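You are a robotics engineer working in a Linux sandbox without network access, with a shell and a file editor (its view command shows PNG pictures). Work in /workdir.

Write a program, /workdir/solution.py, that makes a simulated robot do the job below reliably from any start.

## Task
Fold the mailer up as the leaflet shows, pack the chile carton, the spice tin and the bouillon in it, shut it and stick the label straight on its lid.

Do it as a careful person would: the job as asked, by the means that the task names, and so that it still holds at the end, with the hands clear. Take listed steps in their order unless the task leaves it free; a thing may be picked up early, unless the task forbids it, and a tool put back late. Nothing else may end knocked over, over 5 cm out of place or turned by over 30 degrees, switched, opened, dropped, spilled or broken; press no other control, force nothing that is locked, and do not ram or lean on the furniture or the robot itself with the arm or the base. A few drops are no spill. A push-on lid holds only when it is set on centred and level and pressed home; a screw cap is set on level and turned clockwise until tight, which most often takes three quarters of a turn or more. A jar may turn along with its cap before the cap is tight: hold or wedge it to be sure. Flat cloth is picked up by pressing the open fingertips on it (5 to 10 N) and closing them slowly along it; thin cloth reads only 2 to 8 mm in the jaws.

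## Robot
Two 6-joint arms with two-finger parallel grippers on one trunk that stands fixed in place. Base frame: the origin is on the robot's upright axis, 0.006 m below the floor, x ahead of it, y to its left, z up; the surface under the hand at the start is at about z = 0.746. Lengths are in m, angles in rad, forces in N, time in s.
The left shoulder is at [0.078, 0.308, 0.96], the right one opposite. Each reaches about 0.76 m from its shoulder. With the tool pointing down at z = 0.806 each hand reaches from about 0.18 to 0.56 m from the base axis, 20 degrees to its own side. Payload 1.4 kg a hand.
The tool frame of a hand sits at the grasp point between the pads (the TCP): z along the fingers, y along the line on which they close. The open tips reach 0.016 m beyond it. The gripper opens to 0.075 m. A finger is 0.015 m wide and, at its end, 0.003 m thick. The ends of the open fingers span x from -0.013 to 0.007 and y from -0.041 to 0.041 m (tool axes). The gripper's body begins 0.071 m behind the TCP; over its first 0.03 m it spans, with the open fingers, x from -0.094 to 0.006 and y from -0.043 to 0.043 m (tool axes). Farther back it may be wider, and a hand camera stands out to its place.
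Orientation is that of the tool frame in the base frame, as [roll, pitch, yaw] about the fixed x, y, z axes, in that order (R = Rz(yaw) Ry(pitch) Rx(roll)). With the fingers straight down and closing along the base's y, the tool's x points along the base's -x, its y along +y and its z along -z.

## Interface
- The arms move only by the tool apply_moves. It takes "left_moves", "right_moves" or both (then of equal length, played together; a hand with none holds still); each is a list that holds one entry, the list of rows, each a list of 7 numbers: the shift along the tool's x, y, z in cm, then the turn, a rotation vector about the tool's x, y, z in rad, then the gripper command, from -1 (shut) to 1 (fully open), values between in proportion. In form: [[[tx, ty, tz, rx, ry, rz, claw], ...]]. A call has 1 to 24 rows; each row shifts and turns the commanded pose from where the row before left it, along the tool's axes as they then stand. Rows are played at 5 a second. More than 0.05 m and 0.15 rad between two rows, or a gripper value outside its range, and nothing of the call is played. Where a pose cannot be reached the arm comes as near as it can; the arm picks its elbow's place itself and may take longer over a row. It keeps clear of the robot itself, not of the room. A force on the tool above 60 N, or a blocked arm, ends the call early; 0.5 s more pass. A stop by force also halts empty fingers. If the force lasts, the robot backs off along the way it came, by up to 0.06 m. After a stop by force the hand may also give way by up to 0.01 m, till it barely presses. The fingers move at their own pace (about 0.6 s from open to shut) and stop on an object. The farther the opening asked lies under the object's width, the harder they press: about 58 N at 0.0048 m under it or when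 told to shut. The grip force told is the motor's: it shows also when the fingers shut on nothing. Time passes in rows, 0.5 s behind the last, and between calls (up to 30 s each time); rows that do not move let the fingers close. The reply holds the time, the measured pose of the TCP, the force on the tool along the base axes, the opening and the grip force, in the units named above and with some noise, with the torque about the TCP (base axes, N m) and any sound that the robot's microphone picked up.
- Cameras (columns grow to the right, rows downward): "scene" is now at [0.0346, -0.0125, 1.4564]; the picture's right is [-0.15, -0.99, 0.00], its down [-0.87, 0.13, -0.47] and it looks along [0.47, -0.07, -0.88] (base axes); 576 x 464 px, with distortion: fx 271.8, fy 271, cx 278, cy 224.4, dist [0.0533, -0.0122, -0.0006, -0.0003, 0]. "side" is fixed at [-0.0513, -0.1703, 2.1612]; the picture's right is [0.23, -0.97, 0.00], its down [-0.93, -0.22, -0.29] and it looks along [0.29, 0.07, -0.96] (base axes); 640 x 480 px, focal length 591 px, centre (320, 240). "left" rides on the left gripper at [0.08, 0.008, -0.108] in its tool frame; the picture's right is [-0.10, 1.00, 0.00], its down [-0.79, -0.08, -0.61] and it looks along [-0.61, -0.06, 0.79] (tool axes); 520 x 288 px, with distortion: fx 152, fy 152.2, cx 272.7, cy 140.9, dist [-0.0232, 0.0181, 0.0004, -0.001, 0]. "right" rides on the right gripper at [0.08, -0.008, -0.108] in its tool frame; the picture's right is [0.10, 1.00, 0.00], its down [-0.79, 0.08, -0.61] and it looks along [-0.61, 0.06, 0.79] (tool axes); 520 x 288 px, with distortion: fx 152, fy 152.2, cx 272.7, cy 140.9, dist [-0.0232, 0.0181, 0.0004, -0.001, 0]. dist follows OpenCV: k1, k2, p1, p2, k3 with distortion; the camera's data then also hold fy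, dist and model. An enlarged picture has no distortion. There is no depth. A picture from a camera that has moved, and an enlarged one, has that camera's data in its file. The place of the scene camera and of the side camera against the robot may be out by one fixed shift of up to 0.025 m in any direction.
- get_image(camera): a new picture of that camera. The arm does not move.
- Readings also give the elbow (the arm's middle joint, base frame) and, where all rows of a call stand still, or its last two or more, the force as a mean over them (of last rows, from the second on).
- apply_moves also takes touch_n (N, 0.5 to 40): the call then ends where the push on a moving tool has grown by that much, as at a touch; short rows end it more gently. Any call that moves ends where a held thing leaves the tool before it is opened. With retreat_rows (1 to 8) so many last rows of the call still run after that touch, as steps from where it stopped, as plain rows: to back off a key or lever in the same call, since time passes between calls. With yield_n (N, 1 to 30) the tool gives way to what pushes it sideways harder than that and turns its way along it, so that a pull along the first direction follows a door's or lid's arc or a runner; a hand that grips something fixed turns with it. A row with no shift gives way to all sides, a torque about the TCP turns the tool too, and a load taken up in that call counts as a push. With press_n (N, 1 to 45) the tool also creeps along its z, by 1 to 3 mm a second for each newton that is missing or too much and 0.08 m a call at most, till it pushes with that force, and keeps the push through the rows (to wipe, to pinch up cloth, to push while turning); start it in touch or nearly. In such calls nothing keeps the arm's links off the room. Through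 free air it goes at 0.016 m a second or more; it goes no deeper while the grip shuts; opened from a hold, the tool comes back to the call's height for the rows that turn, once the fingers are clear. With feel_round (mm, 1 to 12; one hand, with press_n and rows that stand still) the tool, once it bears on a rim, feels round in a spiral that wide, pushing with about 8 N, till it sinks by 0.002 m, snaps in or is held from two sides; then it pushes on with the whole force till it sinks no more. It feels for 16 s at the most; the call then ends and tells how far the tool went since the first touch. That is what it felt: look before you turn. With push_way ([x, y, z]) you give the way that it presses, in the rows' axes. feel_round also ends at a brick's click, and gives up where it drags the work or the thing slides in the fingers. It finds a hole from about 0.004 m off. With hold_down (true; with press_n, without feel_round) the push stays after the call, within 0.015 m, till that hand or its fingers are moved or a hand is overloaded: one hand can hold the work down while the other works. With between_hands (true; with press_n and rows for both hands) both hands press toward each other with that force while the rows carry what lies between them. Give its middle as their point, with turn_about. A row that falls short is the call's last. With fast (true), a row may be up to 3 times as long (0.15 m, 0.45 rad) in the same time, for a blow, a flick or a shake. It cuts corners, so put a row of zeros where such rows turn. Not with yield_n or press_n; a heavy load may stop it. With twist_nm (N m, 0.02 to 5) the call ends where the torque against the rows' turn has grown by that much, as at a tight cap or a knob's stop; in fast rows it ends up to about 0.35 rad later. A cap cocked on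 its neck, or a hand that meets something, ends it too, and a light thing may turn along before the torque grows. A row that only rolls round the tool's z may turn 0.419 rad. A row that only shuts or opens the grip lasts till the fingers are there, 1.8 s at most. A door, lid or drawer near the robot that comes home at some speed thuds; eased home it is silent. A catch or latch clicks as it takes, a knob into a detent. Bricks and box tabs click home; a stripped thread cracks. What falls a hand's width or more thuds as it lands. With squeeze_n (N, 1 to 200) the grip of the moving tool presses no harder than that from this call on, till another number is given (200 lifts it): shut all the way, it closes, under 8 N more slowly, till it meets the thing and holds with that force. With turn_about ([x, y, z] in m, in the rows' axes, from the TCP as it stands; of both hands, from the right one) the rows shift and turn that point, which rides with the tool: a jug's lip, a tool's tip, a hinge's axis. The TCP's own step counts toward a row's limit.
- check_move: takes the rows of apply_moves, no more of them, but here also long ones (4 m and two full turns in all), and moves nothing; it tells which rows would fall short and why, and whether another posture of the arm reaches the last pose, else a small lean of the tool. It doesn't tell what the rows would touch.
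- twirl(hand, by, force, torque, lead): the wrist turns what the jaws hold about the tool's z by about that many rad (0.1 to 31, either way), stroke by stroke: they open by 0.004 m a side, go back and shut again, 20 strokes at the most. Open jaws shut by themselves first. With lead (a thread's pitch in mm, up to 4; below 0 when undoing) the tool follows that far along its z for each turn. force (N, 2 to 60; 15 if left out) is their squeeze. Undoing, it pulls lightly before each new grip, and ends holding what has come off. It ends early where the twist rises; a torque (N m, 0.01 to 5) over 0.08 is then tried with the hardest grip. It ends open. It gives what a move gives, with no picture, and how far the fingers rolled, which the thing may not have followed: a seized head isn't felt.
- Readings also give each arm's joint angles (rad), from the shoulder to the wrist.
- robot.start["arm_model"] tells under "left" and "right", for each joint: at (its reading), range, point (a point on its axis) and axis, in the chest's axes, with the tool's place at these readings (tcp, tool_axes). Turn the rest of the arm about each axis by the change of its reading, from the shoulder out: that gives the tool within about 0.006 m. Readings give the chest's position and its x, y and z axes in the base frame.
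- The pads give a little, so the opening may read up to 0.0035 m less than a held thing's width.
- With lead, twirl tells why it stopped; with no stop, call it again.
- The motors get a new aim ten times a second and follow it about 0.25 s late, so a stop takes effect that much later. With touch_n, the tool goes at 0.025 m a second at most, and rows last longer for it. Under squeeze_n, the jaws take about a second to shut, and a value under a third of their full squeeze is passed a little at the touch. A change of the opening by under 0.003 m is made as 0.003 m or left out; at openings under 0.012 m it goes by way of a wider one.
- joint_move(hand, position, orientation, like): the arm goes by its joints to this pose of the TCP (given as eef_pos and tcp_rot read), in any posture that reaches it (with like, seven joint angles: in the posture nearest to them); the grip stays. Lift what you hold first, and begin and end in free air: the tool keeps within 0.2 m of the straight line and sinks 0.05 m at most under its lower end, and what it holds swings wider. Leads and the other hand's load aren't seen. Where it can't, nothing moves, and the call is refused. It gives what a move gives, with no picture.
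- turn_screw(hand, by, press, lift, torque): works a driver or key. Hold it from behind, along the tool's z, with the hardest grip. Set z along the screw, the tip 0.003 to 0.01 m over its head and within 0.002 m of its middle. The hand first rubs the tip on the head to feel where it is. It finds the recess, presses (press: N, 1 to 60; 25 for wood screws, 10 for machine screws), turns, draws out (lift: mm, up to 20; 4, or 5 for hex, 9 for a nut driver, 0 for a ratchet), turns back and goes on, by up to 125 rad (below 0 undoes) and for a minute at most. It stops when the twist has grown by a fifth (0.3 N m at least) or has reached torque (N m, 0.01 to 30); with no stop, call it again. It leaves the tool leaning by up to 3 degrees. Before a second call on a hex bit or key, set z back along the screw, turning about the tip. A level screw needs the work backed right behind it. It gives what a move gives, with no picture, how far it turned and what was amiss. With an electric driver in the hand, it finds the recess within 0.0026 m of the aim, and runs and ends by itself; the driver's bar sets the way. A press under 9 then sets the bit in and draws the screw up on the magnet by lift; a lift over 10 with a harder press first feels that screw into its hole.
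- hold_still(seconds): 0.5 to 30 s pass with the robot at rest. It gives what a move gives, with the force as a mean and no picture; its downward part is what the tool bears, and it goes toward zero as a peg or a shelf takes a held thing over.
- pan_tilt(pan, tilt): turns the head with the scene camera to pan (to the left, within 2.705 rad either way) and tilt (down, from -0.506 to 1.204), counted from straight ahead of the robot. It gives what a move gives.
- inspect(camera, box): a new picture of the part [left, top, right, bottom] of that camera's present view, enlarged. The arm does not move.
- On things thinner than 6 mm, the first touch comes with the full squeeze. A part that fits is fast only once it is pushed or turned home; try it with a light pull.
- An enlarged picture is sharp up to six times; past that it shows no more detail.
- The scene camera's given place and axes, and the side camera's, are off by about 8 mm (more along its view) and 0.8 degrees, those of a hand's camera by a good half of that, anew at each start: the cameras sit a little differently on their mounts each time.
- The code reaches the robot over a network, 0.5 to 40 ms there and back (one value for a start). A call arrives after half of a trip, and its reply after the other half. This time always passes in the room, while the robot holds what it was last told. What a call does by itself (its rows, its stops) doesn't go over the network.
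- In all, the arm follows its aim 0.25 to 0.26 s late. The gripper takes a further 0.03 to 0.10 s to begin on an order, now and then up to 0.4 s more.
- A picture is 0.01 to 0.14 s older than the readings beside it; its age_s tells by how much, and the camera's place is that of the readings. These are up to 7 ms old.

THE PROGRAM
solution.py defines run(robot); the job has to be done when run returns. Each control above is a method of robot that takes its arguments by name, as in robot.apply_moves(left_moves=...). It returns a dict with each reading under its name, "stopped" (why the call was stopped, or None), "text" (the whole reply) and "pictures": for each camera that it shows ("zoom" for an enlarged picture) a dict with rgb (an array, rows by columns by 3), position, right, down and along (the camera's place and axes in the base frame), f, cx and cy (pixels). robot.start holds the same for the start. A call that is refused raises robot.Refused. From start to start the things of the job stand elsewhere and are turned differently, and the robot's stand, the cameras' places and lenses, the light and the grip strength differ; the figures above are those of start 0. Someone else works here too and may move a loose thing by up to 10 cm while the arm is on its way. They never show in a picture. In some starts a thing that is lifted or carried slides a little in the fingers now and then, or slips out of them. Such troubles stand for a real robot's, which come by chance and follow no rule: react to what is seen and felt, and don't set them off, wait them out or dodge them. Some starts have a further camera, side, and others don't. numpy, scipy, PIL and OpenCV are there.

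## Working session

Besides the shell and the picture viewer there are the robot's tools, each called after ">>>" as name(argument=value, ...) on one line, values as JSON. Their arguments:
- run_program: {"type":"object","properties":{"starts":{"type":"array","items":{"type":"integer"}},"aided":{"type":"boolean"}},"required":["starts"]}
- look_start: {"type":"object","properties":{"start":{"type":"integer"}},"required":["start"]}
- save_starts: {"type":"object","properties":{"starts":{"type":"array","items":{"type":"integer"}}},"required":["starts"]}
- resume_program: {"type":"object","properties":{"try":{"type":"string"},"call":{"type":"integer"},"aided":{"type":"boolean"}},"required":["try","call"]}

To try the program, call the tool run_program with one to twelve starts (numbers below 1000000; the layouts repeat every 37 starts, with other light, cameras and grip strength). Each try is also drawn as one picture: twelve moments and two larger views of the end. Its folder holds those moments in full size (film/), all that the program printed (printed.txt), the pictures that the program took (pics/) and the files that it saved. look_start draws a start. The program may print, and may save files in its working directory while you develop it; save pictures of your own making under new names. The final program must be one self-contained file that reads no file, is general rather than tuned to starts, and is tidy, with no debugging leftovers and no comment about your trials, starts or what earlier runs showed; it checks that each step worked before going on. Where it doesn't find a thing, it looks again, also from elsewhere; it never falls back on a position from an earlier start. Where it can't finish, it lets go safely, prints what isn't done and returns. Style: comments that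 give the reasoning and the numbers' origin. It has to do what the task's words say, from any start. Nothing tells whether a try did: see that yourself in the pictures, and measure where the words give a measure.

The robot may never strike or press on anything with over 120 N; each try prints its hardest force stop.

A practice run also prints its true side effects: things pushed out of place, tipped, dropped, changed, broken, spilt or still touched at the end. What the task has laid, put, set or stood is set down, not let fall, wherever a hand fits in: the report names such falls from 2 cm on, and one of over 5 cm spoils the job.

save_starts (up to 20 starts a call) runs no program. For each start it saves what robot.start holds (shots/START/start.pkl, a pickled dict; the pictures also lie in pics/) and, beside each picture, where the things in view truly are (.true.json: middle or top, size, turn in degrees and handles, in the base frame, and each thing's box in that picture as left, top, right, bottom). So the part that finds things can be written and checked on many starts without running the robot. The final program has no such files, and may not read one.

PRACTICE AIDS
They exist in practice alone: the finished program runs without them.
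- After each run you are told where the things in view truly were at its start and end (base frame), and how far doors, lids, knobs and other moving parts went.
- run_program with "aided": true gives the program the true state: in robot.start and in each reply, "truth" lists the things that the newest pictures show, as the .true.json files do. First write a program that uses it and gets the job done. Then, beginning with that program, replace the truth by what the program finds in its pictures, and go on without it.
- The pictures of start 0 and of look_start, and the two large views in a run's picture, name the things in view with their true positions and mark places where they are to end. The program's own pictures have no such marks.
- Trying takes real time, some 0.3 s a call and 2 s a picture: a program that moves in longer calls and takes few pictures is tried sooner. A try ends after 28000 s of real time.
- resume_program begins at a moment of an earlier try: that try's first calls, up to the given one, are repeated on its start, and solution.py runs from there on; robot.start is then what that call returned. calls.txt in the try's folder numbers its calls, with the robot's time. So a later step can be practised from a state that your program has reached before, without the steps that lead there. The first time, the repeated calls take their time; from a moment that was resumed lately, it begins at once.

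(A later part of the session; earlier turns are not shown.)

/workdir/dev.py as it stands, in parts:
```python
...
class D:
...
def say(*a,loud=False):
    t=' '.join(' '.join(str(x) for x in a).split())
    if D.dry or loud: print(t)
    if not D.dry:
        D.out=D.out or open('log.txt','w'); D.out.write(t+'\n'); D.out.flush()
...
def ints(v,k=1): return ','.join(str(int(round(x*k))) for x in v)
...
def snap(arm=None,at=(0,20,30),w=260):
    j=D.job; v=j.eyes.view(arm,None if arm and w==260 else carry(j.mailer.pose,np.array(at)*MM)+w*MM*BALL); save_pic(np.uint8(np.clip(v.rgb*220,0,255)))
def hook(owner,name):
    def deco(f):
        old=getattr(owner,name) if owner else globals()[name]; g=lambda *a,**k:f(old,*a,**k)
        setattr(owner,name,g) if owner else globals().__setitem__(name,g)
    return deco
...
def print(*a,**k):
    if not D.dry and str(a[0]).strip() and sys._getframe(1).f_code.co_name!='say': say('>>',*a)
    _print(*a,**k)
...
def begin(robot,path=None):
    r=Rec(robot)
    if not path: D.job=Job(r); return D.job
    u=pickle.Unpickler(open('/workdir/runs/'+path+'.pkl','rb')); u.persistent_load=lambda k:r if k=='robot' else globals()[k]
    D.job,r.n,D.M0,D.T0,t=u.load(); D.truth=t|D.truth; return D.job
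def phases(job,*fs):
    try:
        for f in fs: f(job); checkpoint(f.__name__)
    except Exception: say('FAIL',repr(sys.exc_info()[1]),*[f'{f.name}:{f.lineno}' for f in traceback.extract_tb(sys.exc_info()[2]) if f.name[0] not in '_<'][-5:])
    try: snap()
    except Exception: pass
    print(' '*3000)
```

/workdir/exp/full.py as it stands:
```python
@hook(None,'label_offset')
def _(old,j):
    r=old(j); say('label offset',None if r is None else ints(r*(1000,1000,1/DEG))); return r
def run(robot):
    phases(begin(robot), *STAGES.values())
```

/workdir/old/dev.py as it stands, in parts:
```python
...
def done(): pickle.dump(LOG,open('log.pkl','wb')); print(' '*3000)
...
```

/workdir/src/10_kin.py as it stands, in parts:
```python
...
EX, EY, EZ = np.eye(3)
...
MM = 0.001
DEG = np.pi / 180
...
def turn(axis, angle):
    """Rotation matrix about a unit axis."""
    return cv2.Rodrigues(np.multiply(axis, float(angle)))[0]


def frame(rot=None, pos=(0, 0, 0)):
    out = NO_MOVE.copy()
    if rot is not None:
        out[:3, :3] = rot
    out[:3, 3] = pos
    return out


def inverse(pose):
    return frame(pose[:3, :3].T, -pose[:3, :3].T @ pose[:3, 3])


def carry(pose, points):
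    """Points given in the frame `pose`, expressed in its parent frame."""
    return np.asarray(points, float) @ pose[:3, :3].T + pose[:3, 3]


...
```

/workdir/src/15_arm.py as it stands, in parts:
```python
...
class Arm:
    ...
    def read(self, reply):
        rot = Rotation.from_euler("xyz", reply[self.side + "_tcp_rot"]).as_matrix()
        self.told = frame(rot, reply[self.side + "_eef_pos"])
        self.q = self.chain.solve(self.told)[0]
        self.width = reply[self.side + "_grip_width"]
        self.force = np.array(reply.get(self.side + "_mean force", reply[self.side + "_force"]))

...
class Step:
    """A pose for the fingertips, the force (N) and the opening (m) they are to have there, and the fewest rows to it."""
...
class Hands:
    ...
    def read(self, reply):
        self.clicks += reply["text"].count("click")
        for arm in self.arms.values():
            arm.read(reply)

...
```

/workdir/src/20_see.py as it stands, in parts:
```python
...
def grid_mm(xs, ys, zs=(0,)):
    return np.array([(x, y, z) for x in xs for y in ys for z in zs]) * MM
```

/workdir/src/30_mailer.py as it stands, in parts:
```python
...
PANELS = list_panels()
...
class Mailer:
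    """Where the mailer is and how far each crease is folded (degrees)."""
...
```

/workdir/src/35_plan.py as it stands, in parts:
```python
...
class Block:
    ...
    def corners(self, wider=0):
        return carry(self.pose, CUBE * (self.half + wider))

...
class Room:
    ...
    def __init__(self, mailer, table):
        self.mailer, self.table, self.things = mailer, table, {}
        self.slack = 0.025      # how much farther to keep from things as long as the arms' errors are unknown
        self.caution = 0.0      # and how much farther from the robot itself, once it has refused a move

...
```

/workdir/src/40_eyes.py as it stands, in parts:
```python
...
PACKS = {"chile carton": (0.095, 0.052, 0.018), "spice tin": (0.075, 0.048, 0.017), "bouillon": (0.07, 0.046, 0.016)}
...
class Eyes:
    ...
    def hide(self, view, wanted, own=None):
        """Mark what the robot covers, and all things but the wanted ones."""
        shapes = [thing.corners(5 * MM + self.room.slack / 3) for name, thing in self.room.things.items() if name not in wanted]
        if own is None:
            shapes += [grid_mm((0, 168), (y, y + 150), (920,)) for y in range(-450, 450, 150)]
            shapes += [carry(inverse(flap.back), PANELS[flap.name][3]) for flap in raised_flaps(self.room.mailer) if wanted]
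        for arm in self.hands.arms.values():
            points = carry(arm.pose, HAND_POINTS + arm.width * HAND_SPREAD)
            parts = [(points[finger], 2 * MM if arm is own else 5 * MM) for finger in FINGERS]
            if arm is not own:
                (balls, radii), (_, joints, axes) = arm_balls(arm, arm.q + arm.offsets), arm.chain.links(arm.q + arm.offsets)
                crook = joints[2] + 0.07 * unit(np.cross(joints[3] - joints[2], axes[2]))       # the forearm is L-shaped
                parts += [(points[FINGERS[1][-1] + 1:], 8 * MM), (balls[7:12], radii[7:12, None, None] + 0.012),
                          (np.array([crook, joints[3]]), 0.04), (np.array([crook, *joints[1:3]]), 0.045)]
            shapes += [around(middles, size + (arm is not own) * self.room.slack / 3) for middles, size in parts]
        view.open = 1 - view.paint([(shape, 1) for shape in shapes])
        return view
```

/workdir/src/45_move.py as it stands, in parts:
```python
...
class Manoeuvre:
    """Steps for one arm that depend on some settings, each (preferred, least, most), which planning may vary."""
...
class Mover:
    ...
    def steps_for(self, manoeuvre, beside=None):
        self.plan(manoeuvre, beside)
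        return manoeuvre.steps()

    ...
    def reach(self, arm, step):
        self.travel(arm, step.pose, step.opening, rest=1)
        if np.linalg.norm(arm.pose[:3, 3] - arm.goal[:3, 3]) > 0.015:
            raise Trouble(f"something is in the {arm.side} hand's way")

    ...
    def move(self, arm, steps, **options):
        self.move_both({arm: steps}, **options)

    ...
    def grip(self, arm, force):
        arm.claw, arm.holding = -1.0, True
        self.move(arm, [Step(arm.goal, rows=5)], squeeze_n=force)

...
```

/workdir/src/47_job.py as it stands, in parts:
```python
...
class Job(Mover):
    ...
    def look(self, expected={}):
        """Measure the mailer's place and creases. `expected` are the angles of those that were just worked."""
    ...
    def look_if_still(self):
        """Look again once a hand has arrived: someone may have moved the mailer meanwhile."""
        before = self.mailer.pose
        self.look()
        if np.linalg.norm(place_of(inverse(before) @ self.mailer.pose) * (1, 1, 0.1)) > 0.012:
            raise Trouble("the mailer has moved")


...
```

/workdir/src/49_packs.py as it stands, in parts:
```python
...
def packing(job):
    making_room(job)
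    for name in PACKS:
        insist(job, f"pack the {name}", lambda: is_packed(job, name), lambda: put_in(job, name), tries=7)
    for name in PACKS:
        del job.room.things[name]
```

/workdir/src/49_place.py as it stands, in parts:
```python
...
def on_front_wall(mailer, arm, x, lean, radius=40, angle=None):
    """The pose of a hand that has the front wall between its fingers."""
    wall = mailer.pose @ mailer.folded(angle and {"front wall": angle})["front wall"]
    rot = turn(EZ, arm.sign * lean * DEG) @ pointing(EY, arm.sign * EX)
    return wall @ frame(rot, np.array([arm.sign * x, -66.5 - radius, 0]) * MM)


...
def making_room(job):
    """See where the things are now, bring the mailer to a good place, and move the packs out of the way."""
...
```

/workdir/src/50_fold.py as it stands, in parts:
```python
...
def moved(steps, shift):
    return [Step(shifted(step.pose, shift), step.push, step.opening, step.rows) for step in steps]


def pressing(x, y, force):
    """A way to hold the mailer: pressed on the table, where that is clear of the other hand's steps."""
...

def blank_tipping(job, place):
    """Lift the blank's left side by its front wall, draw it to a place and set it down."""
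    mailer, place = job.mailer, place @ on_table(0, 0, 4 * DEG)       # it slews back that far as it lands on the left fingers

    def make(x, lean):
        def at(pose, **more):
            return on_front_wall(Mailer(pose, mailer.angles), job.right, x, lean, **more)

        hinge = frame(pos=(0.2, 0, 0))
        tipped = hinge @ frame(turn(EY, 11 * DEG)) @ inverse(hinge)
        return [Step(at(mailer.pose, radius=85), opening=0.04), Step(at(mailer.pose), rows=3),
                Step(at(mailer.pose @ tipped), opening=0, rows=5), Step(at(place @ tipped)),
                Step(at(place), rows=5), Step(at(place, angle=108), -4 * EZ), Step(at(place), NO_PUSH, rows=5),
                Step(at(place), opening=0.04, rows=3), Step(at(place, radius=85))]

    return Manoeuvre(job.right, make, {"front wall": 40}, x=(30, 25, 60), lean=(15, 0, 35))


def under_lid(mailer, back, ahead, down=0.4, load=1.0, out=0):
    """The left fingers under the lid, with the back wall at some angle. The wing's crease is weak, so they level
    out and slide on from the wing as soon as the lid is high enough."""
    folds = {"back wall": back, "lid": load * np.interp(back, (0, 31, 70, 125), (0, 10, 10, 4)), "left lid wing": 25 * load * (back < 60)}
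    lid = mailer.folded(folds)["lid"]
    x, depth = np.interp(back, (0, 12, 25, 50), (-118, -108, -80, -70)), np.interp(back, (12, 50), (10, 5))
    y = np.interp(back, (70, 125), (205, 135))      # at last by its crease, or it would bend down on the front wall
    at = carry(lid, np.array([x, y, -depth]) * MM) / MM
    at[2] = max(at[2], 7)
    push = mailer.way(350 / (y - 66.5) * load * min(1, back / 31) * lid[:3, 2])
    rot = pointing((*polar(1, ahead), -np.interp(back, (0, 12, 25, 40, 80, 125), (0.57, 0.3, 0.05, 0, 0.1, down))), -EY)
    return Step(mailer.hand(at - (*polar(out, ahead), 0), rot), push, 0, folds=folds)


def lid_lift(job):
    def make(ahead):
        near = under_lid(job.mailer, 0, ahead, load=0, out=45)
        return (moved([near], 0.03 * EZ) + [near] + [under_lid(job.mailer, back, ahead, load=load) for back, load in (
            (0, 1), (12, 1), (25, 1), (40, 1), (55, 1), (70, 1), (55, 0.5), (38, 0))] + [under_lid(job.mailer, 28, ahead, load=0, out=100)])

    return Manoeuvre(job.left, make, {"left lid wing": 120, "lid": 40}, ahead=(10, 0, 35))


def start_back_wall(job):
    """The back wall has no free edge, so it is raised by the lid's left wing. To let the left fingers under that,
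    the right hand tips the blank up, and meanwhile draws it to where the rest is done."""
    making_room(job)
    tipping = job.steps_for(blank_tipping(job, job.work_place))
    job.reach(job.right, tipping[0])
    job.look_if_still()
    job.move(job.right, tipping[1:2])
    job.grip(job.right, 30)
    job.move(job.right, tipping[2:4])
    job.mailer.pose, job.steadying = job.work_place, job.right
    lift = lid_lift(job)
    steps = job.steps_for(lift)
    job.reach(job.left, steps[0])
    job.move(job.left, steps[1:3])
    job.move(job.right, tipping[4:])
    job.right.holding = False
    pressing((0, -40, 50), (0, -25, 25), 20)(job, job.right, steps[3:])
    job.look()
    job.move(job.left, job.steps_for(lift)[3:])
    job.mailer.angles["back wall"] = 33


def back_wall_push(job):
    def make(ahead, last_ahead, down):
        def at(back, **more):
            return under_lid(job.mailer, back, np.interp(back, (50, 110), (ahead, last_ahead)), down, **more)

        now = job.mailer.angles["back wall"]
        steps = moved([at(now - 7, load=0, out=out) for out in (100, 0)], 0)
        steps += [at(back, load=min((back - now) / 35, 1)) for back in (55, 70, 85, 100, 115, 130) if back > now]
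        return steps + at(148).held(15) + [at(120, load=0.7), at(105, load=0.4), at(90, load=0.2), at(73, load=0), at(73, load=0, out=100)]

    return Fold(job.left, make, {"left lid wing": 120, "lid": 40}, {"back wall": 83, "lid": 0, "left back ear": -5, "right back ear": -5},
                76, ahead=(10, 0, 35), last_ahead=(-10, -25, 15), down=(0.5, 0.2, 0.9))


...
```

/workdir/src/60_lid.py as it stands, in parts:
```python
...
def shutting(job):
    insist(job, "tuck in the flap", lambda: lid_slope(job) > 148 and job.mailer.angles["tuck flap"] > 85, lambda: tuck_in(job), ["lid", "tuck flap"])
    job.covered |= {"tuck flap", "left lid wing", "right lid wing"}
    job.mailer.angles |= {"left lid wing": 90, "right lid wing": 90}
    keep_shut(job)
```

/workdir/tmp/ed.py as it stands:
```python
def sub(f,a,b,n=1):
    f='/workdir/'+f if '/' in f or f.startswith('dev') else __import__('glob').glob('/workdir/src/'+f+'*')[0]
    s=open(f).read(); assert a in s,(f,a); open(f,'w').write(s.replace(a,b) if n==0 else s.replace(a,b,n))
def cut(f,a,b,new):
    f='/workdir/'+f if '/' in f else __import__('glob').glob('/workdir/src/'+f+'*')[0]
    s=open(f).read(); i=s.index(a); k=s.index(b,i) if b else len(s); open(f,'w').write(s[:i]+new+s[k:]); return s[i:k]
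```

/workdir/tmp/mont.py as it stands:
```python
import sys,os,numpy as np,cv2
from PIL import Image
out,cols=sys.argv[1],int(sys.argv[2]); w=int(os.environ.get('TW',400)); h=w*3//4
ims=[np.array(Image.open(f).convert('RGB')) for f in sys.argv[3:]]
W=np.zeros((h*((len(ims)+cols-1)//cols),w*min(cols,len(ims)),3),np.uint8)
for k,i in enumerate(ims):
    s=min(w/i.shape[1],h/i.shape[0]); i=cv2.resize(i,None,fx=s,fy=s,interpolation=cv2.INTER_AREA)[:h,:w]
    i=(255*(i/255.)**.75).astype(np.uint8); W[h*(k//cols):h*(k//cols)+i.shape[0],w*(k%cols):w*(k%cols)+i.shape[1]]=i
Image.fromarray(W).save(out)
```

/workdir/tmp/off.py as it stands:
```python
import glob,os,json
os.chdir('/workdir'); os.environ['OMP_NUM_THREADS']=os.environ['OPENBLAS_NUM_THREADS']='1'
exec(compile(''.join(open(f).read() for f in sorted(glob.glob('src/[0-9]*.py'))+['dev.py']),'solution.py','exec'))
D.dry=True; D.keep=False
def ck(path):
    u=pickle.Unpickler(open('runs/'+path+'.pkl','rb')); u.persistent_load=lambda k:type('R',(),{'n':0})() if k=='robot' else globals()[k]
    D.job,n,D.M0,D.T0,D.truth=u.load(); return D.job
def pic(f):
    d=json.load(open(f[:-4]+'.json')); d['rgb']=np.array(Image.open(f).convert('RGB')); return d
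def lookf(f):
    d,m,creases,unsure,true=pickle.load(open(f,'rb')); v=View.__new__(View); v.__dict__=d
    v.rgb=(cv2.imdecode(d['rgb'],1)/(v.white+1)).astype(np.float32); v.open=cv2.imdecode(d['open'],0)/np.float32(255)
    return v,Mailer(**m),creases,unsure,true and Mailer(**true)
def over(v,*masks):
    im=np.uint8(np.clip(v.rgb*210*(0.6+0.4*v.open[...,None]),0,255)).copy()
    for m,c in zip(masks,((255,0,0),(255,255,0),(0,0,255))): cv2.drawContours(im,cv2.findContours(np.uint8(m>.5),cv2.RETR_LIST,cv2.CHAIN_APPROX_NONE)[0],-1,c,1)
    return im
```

View /workdir/tmp/a.png

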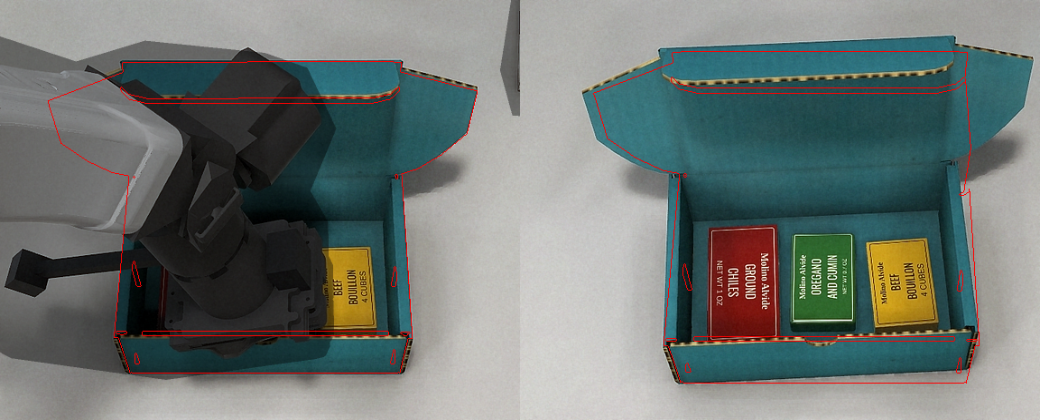

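```bash
cd /workdir && python3 - <<'E'
exec(open('tmp/ed.py').read())
P='src/49_packs.py'
sub(P,'''    for name in PACKS:
        del job.room.things[name]
''','''    job.room.packed = [carry(inverse(job.mailer.pose), job.room.things.pop(name).corners(3 * MM)) for name in PACKS]
''')
sub('35','''        self.slack = 0.025 ''','''        self.packed = []        # the corners of the packs that show in the mailer, in its frame
        self.slack = 0.025 ''')
sub('40','''        if own is None:
''','''        if own is None:
            shapes += [carry(self.room.mailer.pose, corners) for corners in self.room.packed]
''')
sub('60','''    job.covered |= {"tuck flap"''','''    job.room.packed = []
    job.covered |= {"tuck flap"''')
cut('50','def blank_tipping','def under_lid','''def blank_tipping(job, place):
    """Lift the blank's left side by its front wall, draw it to a place and set it down."""
    mailer = job.mailer

    def make(x, lean):
        def at(pose, **more):
            return on_front_wall(Mailer(pose, mailer.angles), job.right, x, lean, **more)

        hinge = frame(pos=(0.2, 0, 0))
        tipped = hinge @ frame(turn(EY, 11 * DEG)) @ inverse(hinge)
        return [Step(at(mailer.pose, radius=85), opening=0.04), Step(at(mailer.pose), rows=3),
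                Step(at(mailer.pose @ tipped), opening=0, rows=5), Step(at(place @ tipped)),
                Step(at(place, angle=78), rows=6), Step(at(place, angle=78), opening=0.04, rows=3), Step(at(place, radius=85, angle=78))]

    return Manoeuvre(job.right, make, {"front wall": 40}, x=(30, 25, 60), lean=(15, 0, 35))


''')
cut('50','def lid_lift','def back_wall_push','''def lid_lift(job):
    def make(ahead):
        near = under_lid(job.mailer, 0, ahead, load=0, out=45)
        return (moved([near], 0.03 * EZ) + [near] + [under_lid(job.mailer, back, ahead, load=load) for back, load in (
            (0, 1), (6, 1), (12, 1), (20, 1), (40, 1), (55, 1), (70, 1), (55, 0.5), (38, 0))] + [under_lid(job.mailer, 28, ahead, load=0, out=100)])

    return Manoeuvre(job.left, make, {"left lid wing": 120, "lid": 40}, ahead=(10, 0, 35))


def start_back_wall(job):
    """The back wall has no free edge, so it is raised by the lid's left wing. To let the left fingers under that,
    the right hand tips the blank up, and meanwhile draws it to where the rest is done. It lets go only once
    they have levelled out: the wing would slide off sloping ones."""
    making_room(job)
    tipping = job.steps_for(blank_tipping(job, job.work_place))
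    job.reach(job.right, tipping[0])
    job.look_if_still()
    job.move(job.right, tipping[1:2])
    job.grip(job.right, 30)
    job.move(job.right, tipping[2:4])
    job.mailer.pose, job.steadying = job.work_place, job.right
    lift = lid_lift(job)
    steps = job.steps_for(lift)
    job.reach(job.left, steps[0])
    job.move(job.left, steps[1:3])
    job.move(job.left, steps[3:6])
    job.move(job.right, tipping[4:])
    job.right.holding = False
    pressing((0, -40, 50), (10, -15, 30), 22)(job, job.right, steps[5:])
    job.mailer.angles |= steps[5].folds
    job.look()
    job.move(job.left, lift.steps()[6:])
    job.mailer.angles |= {"back wall": 33, "lid": 0, "left lid wing": 10}


''')
E
cat > exp/k4.py <<'E'
exec(open('/workdir/exp/full.py').read())
def run(robot):
    j=begin(robot,'060_start31/packing'); j.room.packed=[grid_mm((-85,85),(-50,55),(0,22))]
    @hook(None,'wing_push')
    def _(old,job,arm):
        f=old(job,arm)
        def play(job,arm,steps):
            say('settings',ints(f.settings.values()))
            for i,s in enumerate(steps):
                job.move(arm,[s])
                if i in (0,2,4,7) and D.k<4: snap()
        f.play=play; return f
    phases(j, lid_flaps, shutting, labelling)
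E
./mk exp/k4.py
```

```text
(no output)
```

>>> resume_program(try="060_start31", call=444, aided=true)

```text
start 31: the program ran to its end; ended at 1318 s after 184 calls; force stops 1, the hardest at 71 N; side effects: none; picture: runs/061_start31/film.png
truly, at the start (base frame, m): mailer middle [0.431, -0.006, 0.738], turned -78.0 degrees; chile carton middle [0.421, 0.431, 0.745], turned -58.0 degrees; mailer inside top [0.435, -0.005, 0.739], turned -78.0 degrees; spice tin middle [0.374, 0.313, 0.745], turned -20.0 degrees; bouillon middle [0.228, -0.37, 0.744], turned -90.0 degrees; label middle [0.389, -0.405, 0.811], turned -94.0 degrees; mailer right front ear middle [0.362, -0.152, 0.738], turned to -0.0 degrees (shut 90.0, open 0.0); mailer right outer wall middle [0.458, -0.138, 0.738], turned to 0.0 degrees (shut 90.0, open 0.0); mailer right wall top middle [0.465, -0.172, 0.738], turned to 0.0 degrees (shut 90.0, open 0.0); mailer right inner wall middle [0.472, -0.206, 0.738], turned to 0.0 degrees (shut 90.0, open 0.0); mailer front wall middle [0.335, -0.025, 0.738], turned to 0.0 degrees (shut 90.0, open 0.0); mailer left front ear middle [0.31, 0.102, 0.738], turned to -0.0 degrees (shut 90.0, open 0.0); mailer left wall top middle [0.397, 0.161, 0.738], turned to 0.0 degrees (shut 90.0, open 0.0); mailer left inner wall middle [0.39, 0.194, 0.738], turned to 0.0 degrees (shut 90.0, open 0.0); mailer left outer wall middle [0.404, 0.126, 0.738], turned to 0.0 degrees (shut 90.0, open 0.0); mailer right back ear middle [0.552, -0.114, 0.738], turned to 0.0 degrees (shut 90.0, open 0.0)
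truly, at the end (base frame, m): mailer middle [0.41, 0.025, 0.738], turned -87.0 degrees; chile carton middle [0.408, 0.08, 0.748], turned -177.0 degrees; mailer inside top [0.414, 0.025, 0.739], turned -87.0 degrees; spice tin middle [0.414, 0.022, 0.748], turned 1.0 degrees; bouillon middle [0.41, -0.036, 0.747], turned 5.0 degrees; label middle [0.389, -0.405, 0.811], turned -94.0 degrees; label feeder middle [0.422, -0.408, 0.774], turned -94.0 degrees; mailer left lid wing middle [0.422, 0.116, 0.852], turned to 94.5 degrees (shut 90.0, open 0.0); mailer left wall top middle [0.405, 0.125, 0.802], turned to 80.2 degrees (shut 90.0, open 0.0); mailer left front ear middle [0.368, 0.123, 0.768], turned to 89.6 degrees (shut 90.0, open 0.0); mailer left outer wall middle [0.404, 0.128, 0.77], turned to 89.6 degrees (shut 90.0, open 0.0); mailer left inner wall middle [0.405, 0.121, 0.771], turned to 99.1 degrees (shut 90.0, open 0.0); mailer left back ear middle [0.44, 0.127, 0.768], turned to 89.6 degrees (shut 90.0, open 0.0); mailer tuck flap middle [0.395, 0.024, 0.911], turned to 82.2 degrees (shut 90.0, open 0.0); mailer right lid wing middle [0.431, -0.069, 0.852], turned to 83.8 degrees (shut 90.0, open 0.0); mailer right wall top middle [0.415, -0.075, 0.802], turned to 79.7 degrees (shut 90.0, open 0.0)
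truly, parts that move: mailer right front ear turns from 90 (shut) to 0 (open) degrees: -0 at the start, -20.6 to 156.2 on the way, 89.6 at the end; mailer right outer wall turns from 90 (shut) to 0 (open) degrees: 0 at the start, -0.1 to 92.9 on the way, 89.7 at the end; mailer right wall top turns from 90 (shut) to 0 (open) degrees: 0 at the start, 0 to 98.7 on the way, 79.7 at the end; mailer right inner wall turns from 90 (shut) to 0 (open) degrees: 0 at the start, 0 to 110.1 on the way, 99.6 at the end; mailer front wall turns from 90 (shut) to 0 (open) degrees: 0 at the start, 0 to 143.8 on the way, 89.9 at the end; mailer left front ear turns from 90 (shut) to 0 (open) degrees: -0 at the start, -20.6 to 157.9 on the way, 89.6 at the end; mailer left wall top turns from 90 (shut) to 0 (open) degrees: 0 at the start, 0 to 98 on the way, 80.2 at the end; mailer left inner wall turns from 90 (shut) to 0 (open) degrees: 0 at the start, 0 to 110 on the way, 99.1 at the end
```

```bash
cd /workdir && W=130 ./lg 31 459 | grep -v "recheck\|insist.*|$\|by_front" | sed 's/ \(CAR\|TIN\|BOU\)[^ ]*//g' | awk '$1<484 || $2!="play"' | head -90; python3 tmp/mont.py tmp/a.png 3 runs/061_start31/s0*.png
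```

```text
461 play r126,90,121 e0,2,2 f0,1,1 |
463 play r132,49,119 e4,-9,-12 f1,4,-1 | Rw11
464 play r127,37,117 e-4,-12,-6 f1,3,-1 |
466 play r117,29,118 e-5,-12,-3 f2,2,-1 |
467 play r103,28,122 e3,-7,-6 f5,2,-2 | MAI407,21,738/-90/0 Rw14
469 play r87,33,125 e-4,-2,1 f2,2,-1 | MAI409,23,738/-89/0 Rw5
470 play r72,43,127 e7,5,-4 f4,1,-1 | lid-6 Rw-4
471 play r60,57,126 e8,10,-3 f3,-3,1 | MAI410,23,738/-89/0 Rw-20
474 play r60,57,126 e7,10,-2 f2,-4,1 |
475 play r74,36,125 e-1,9,3 f0,2,0 | lid-3.6 Rw-8
476 play r108,32,123 e1,1,-2 f-1,-3,0 | Rw-3.8
477 play r148,25,148 e2,2,-3 f0,0,-1 |
479 insist l-24,-67,122 e3,6,4 f0,0,-1 | MAI409,23,738/-89/0 lid-1.1
settings 55,0,0,55,28,0
503 insist l-26,-67,121 e3,4,3 f0,1,-1 |
settings 55,0,0,55,35,0
settings 55,0,22,55,36,6
551 insist l-25,-67,120 e3,2,2 f0,0,-1 | lid1.0
settings 58,10,11,74,18,44
574 attempt travel | lid-1.4
== lid_flaps call 577 t1222 cpu29
582 tuck_in r0,43,216 e3,-1,0 f-2,4,1 | lid0.6
583 tuck_in r0,-4,198 e4,-1,1 f-2,4,2 | lid11 tuck72
584 tuck_in r0,-36,172 e10,-13,-12 f-2,2,0 | lid2.9 tuck64
585 tuck_in r0,-56,146 e11,-9,-10 f-2,2,0 |
586 tuck_in r0,-68,122 e10,-4,-7 f0,0,1 |
587 tuck_in travel | lid9
>> While trying to tuck in the flap: something is in the left hand's way.
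588 insist l0,68,127 e5,2,9 f-1,-1,0 | lid6
592 look 0.97 B91-8 lid6+10
597 tuck_in r0,19,203 e4,2,1 f-2,3,2 | tuck73
598 tuck_in r0,-14,178 e4,-6,-4 f-2,2,3 | lid24 tuck87
599 tuck_in r0,-36,155 e4,-7,-5 f-2,2,3 | lid38 Rw87
600 tuck_in r0,-49,133 e4,-5,-4 f-2,1,2 | lid48 tuck91
602 tuck_in l0,62,79 e0,0,-4 f1,4,-1 |
603 tuck_in r0,-51,121 e5,1,-2 f0,-3,4 l0,61,78 e-3,-3,-7 f2,7,5 | lid51 tuck104
604 tuck_in r0,-48,107 e0,10,4 f0,-5,4 l0,60,77 e-5,-1,-7 f1,8,8 | lid47 tuck128
605 tuck_in r0,-51,92 e0,24,15 f0,-3,3 l0,58,75 e-6,2,-6 f1,7,9 | lid41 tuck136
606 tuck_in r0,-54,78 e-1,30,21 f0,-2,3 l0,57,73 e-6,5,-5 f1,6,9 | lid38
607 tuck_in r0,-78,83 e-1,4,2 f-2,2,0 l0,57,73 e-9,8,-11 f2,5,9 | MAI411,25,738/-87/0 lid28
608 tuck_in travel | Rw84
609 insist l0,57,103 e-2,5,-1 f0,1,-1 | MAI410,25,738/-87/0
611 look 0.97 B91-14 lid28+19 tuck76-13
615 tuck_in r0,-31,167 e1,-4,1 f0,-1,2 | tuck84
616 tuck_in r0,-38,146 e2,-6,-6 f0,-1,3 | lid38 tuck99 Rw87
618 tuck_in l0,70,79 e-1,-1,-1 f1,4,-1 |
619 tuck_in r0,-39,131 e1,3,-2 f0,-2,3 l0,68,78 e-3,-7,-6 f1,6,5 | tuck116
620 tuck_in r0,-37,118 e-1,19,10 f0,-3,4 l0,67,77 e-3,-7,-6 f1,7,9 | lid34 tuck136
621 tuck_in r0,-42,102 e0,37,21 f0,-2,3 l0,65,76 e-5,-1,-9 f2,6,7 | lid26 tuck143 Rw84
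622 tuck_in r0,-46,89 e0,43,27 f0,-2,3 l0,64,74 e-7,2,-11 f2,6,7 | lid23
623 tuck_in r0,-70,96 e-2,7,8 f-2,2,-1 l0,63,73 e-7,1,-13 f2,7,13 | tuck82
627 look 0.97 B91-20 lid23+28 tuck82-83
FAIL Trouble('could not tuck in the flap') phases:2607 shutting:2323 insist:1343
```

View /workdir/tmp/a.png

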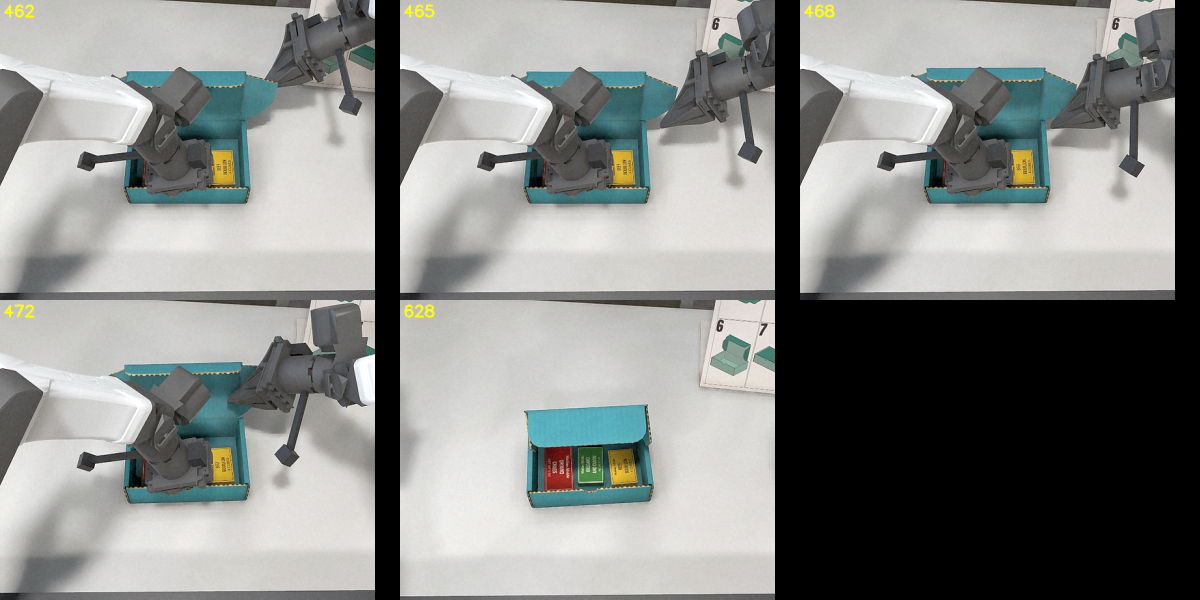

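```bash
cd /workdir
W=130 ./lg 31 478 577 | sed 's/ \(CAR\|TIN\|BOU\|MAI\)[^ ]*//g' | grep "look\|[LR]w" | sed 's/play //' | cut -c1-70 | paste - - | cut -c1-150; python3 -c "
exec(open('tmp/off.py').read()); print(np.round(PANELS['right lid wing'][3][:,:2]*1000).tolist(), np.round(PANELS['tuck flap'][3][:,:2]*1000).tolist())"; W=200 ./lg 31 343 356; W=130 ./lg 6 310 378 | grep -v recheck | grep "look\|Lw\|>>\|easiest\|plan"
```

```text
490 r132,52,120 e2,-2,-7 f2,6,-1 | Rw28	491 r128,38,118 e-4,-14,-6 f1,3,-1 | Rw11
494 r85,34,126 e-3,-2,1 f1,2,-1 | lid-4 Rw5	495 r69,47,127 e4,6,0 f3,0,0 | Rw-6
496 r57,63,125 e9,9,1 f3,-3,2 | lid-9 Rw-12	499 r74,36,125 e-1,4,4 f-1,2,-1 | lid-1.7 Rw-2.7
514 r132,51,120 e2,-3,-8 f2,6,-1 | Rw30	515 r127,37,117 e-5,-12,-6 f1,3,-1 | Rw11
517 r99,28,123 e-8,-7,3 f1,2,-1 | Rw8	518 r81,37,127 e0,-1,-2 f2,2,-2 | Rw5
519 r65,51,127 e4,6,2 f2,-1,2 | lid-6 Rw-5	520 r55,68,123 e7,4,-2 f2,-4,2 | lid-9 Rw-9
523 r74,36,125 e-1,2,5 f-1,2,-1 | lid-1.3 Rw-2.2	538 r132,51,120 e0,-2,-5 f1,6,0 | Rw30
539 r127,37,118 e2,-14,-9 f3,3,-1 | Rw41	540 r115,29,119 e-1,-15,-8 f3,2,-1 | Rw61
541 r98,29,123 e-4,-14,-8 f2,2,-2 | Rw83	542 r80,37,127 e-3,-12,-8 f1,1,-2 | Rw100
543 r64,52,127 e-3,-11,-8 f1,-3,1 | lid-13 Rw121	544 r54,70,123 e-7,-16,-8 f0,-6,1 | Rw141
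547 r74,36,125 e-3,-7,-5 f-1,1,-2 | Rw110	548 r108,32,123 e1,4,1 f0,-3,0 | Rw84
562 l-131,42,117 e2,-1,-4 f-1,5,-1 | Lw35	563 l-124,32,116 e0,-2,-2 f-2,4,-2 | Lw52
564 l-114,26,118 e0,-2,1 f-3,3,-1 | Lw67	565 l-100,26,121 e2,-1,2 f-3,3,-1 | Lw87
566 l-85,32,125 e-2,3,1 f-4,0,1 | Lw104	567 l-71,42,127 e-2,1,-2 f-3,-3,1 | lid-5 Lw132
568 l-60,55,126 e-1,3,-1 f-2,-4,2 | tuck60 Lw159	571 l-74,34,124 e2,4,3 f0,2,-2 | lid-3.0 Lw126
572 l-108,29,122 e1,2,3 f1,-1,-1 | Lw95	
[[92.0, 134.0], [104.0, 136.0], [116.0, 143.0], [131.0, 161.0], [146.0, 187.0], [146.0, 234.0], [92.0, 253.0]] [[-87.0, 259.0], [87.0, 259.0], [87.0, 299.0], [81.0, 311.0], [69.0, 317.0], [-69.0, 317.0], [-81.0, 311.0], [-87.0, 299.0]]
313 look 0.98 -0.9,1.6/0.1 Ri179-75
332 look 0.98 -0.6,1.8/0.2
341 look 0.98 Lo34-2 Li2+2
355 roll_and_lock l-100,-27,90 e1,-1,1 f0,0,-1 | MAI412,41,737/-89/0 Lt75 Li104 Lw76
359 look 0.95 0.3,1.9/-0.4 B88-3 lid-6+5 Li179-70 Lw76-55
plan r by_front_wall x=5 lean=36 | tuck:15 (4s)
368 look 0.92 1.7,1.5/-0.1 B88-5 lid-6+9 tuck2-5 Li179-69 Lw76-48
373 look 0.92 2.1,1.5/0.1 F91-2 B91-3 lid-6+14 tuck1-6 Lo90-2 Li179-69 Lw76-38
plan l side_roll y=-27 back=25 | arm:2 Lw:29 pushing plate:2 (3s)
```

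```bash
cd /workdir && wc -l src/*.py dev.py && cat src/60_lid.py
```

```text
   131 src/10_kin.py
   239 src/15_arm.py
   139 src/20_see.py
   126 src/25_blank.py
    91 src/30_mailer.py
   164 src/35_plan.py
   189 src/40_eyes.py
   162 src/45_move.py
   185 src/47_job.py
    83 src/48_slide.py
   177 src/49_packs.py
   114 src/49_place.py
   389 src/50_fold.py
   140 src/60_lid.py
   114 src/65_label.py
    17 src/70_run.py
   151 dev.py
  2611 total
# ------------------------------------------------------------------- the lid

def wing_push(job, arm):
    """Push a wing round low down, where the lid gives least. It is to rest just short of square: the side wall
    guides it in from there, but farther in it would come down on the packs."""
    mailer, name = job.mailer, arm.side + " lid wing"

    def make(**leans):
        def behind(angle, load=0.0, off=0):
            folds = {name: angle, "lid": mailer.angles["lid"] + 15 * load * np.cos(angle * DEG)}
            wing = mailer.folded(folds)[name]
            at = carry(wing, np.array([arm.sign * 132, 188, -6]) * MM) / MM
            return Step(mailer.hand(at, swayed(arm, leans, angle / 160), (0, 0, off)), mailer.way(3 * load * wing[:3, 2]), 0,
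                        folds=folds | {name: max(angle, now)})

        now = mailer.angles[name]
        *pushes, last = (behind(angle, 1) for angle in np.linspace(now + 15, min(150 + 8 * fold.tries, 168), 7))
        return [behind(now - 25, off=45), behind(now - 25), *pushes, *last.held(8), behind(125, 0.4), behind(75), behind(70, off=45)]

    fold = Fold(arm, make, {name: 12}, {name: 87}, 80, **swaying(out=(55, 20, 85), back=(0, -25, 45), spin=(0, -90, 130)))
    return fold


def flap_turn(job, arm):
    """Take the tuck flap between the fingers and turn it: a push would fold the lid instead. Resting at about
    63 degrees, it will press on the front wall from within and so hold the lid shut."""
    mailer = job.mailer

    def make(x, lean, give):
        def at(angle, off=0, load=0, **more):
            folds = {"tuck flap": angle, "lid": mailer.angles["lid"] - give * load}
            rot = turn(EZ, -arm.sign * lean * DEG) @ pointing(-EY, arm.sign * EX)
            pose = mailer.pose @ mailer.folded(folds)["tuck flap"] @ frame(rot, np.array([arm.sign * x, 291, 0]) * MM)
            return Step(pose @ frame(pos=-off * MM * EZ), mailer.way((2.2 + give / 13) * load * EY), folds=folds, **more)

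        now = mailer.angles["tuck flap"]
        *turning, last = (at(angle, load=1, opening=0) for angle in np.linspace(now + 30, 115 + 6 * fold.tries, 4))
        return [at(now, 55, opening=0.06), at(now), *turning, *last.held(5), at(64), at(64, opening=0.04, rows=4), at(64, 55)]

    def play(job, arm, steps):
        job.move(arm, steps[:1])
        job.grip(arm, 30)
        job.move(arm, steps[1:])
        arm.holding = False

    fold = Fold(arm, make, {"tuck flap": 70}, {"tuck flap": 63}, 52, play, x=(55, 0, 62), lean=(70, 30, 90), give=(10, 0, 20))
    return fold


def lid_flaps(job):
    turning = job.easiest(flap_turn(job, arm) for arm in (job.right, job.left))[1]
    fold_in_turn(job, by_front_wall, turning, wing_push(job, turning.arm))
    fold_in_turn(job, by_front_wall, wing_push(job, job.other(turning.arm)))


def flap_guide(job, arm):
    """Bring the lid down with a fingertip on the tuck flap, bending that on the way so that it passes behind the front wall."""
    mailer = job.mailer

    def make(x, **leans):
        def on(lid, flap, lid_moment=0.31, off=0):
            folds = {"lid": lid, "tuck flap": flap}
            panel = mailer.folded(folds)["tuck flap"]
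            at = carry(panel, np.array([arm.sign * x, 259 + 38, -3 - off]) * MM) / MM
            # The push that balances both creases (N m); the flap's takes 0.008 a degree.
            square = 0.008 * (flap - rest) / 0.038 * (off == 0)
            along = (lid_moment - square * (0.038 + polar(0.1295, flap)[0])) / polar(0.1295, flap)[1]
            return Step(mailer.hand(at, swayed(arm, leans, lid / 55)), mailer.way(panel[:3, :3] @ (0, along, square)), 0, 2, folds)

        now, rest = min(mailer.angles["lid"], 50), mailer.angles["tuck flap"]
        falling = [on(lid, rest + more, moment) for lid, more, moment in ((15, 4, 0.15), (30, 10, 0.31), (42, 13, 0.31), (52, 15, 0.31)) if lid > now]
        return [on(now, rest, 0, 25), on(now, rest, 0), *falling,
                on(56, 90, 0.15), on(60, 102, 0.07), on(67, 104, 0.07), on(73, 104, 0.07), on(73, 104, 0, 25)]

    return Manoeuvre(arm, make, {"tuck flap": 12, "front wall": 12}, x=(0, -40, 40),
                     **swaying(out=(25, 0, 65), back=(20, 0, 45), spin=(80, -30, 130)))


def lid_hold(job, arm, x):
    """Press on the half-shut lid close by its crease, where that steadies the box but hardly moves the lid."""
    mailer = job.mailer

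    def make(x, out, back, spin):
        def on(lid, force=0, off=0):
            at = carry(mailer.folded({"lid": lid})["lid"], np.array([x, 129.5 + 20, -3 - off]) * MM) / MM
            return Step(mailer.hand(at, leaning(arm, out, back, spin)), mailer.way((0, *polar(-force, lid + 5))), 0, 2, {"lid": lid})

        return [on(52, off=25), on(52), on(56, 8), on(60, 12), on(67, 12), on(73, 12), on(76, 18)]

    return Manoeuvre(arm, make, {"lid": 12, "back wall": 12}, x=(x, x - 50, x + 50), out=(30, 0, 60), back=(0, -20, 25), spin=(60, -60, 130))


def tuck_in(job):
    guide = job.easiest(flap_guide(job, arm) for arm in (job.right, job.left))[1]
    arm, other, steps = guide.arm, job.other(guide.arm), guide.steps()
    holding = job.steps_for(lid_hold(job, other, arm.sign * guide.settings["x"]), [Step(step.pose) for step in steps[-6:]])
    job.reach(arm, steps[0])
    job.hands.settle(arm)
    for step in steps[1:-5]:
        job.move(arm, [step])
    job.mailer.angles |= steps[-6].folds
    job.reach(other, holding[0])
    job.move(other, holding[1:2])
    for step, hold in zip(steps[-5:], holding[2:]):
        job.move_both({arm: [step], other: [hold]})
    job.mailer.angles |= {"lid": 70, "tuck flap": 100}
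    job.park(arm)


def press_lid_home(job):
    def press(arm):
        def make(out, back, spin):
            above, on, down, off = (job.mailer.hand(at, leaning(arm, out, back, spin)) for at in (
                (0, -42, 140), (0, -48, 85), (0, -50, 65), (0, -50, 120)))
            return [Step(above, opening=0), Step(on, -4 * EZ, rows=8, folds={"lid": 82}), Step(down, rows=6, folds={"lid": 92}),
                    *Step(down, -11 * EZ, rows=3, folds={"lid": 92}).held(8), Step(down, NO_PUSH, rows=3, folds={"lid": 92}), Step(off, rows=5)]

        return Manoeuvre(arm, make, dict.fromkeys(PANELS, 15), out=(10, 0, 40), back=(5, -10, 30), spin=(20, -60, 130))

    job.perform(job.easiest(press(arm) for arm in (job.left, job.right))[1])
    job.mailer.angles |= {"lid": 91, "tuck flap": 90}


def lid_slope(job):
    """180 degrees is level."""
    return job.mailer.angles["back wall"] + job.mailer.angles["lid"]


def keep_shut(job):
    insist(job, "shut the lid", lambda: lid_slope(job) > 175, lambda: press_lid_home(job), ["lid"])


def shutting(job):
    insist(job, "tuck in the flap", lambda: lid_slope(job) > 148 and job.mailer.angles["tuck flap"] > 85, lambda: tuck_in(job), ["lid", "tuck flap"])
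    job.room.packed = []
    job.covered |= {"tuck flap", "left lid wing", "right lid wing"}
    job.mailer.angles |= {"left lid wing": 90, "right lid wing": 90}
    keep_shut(job)
```

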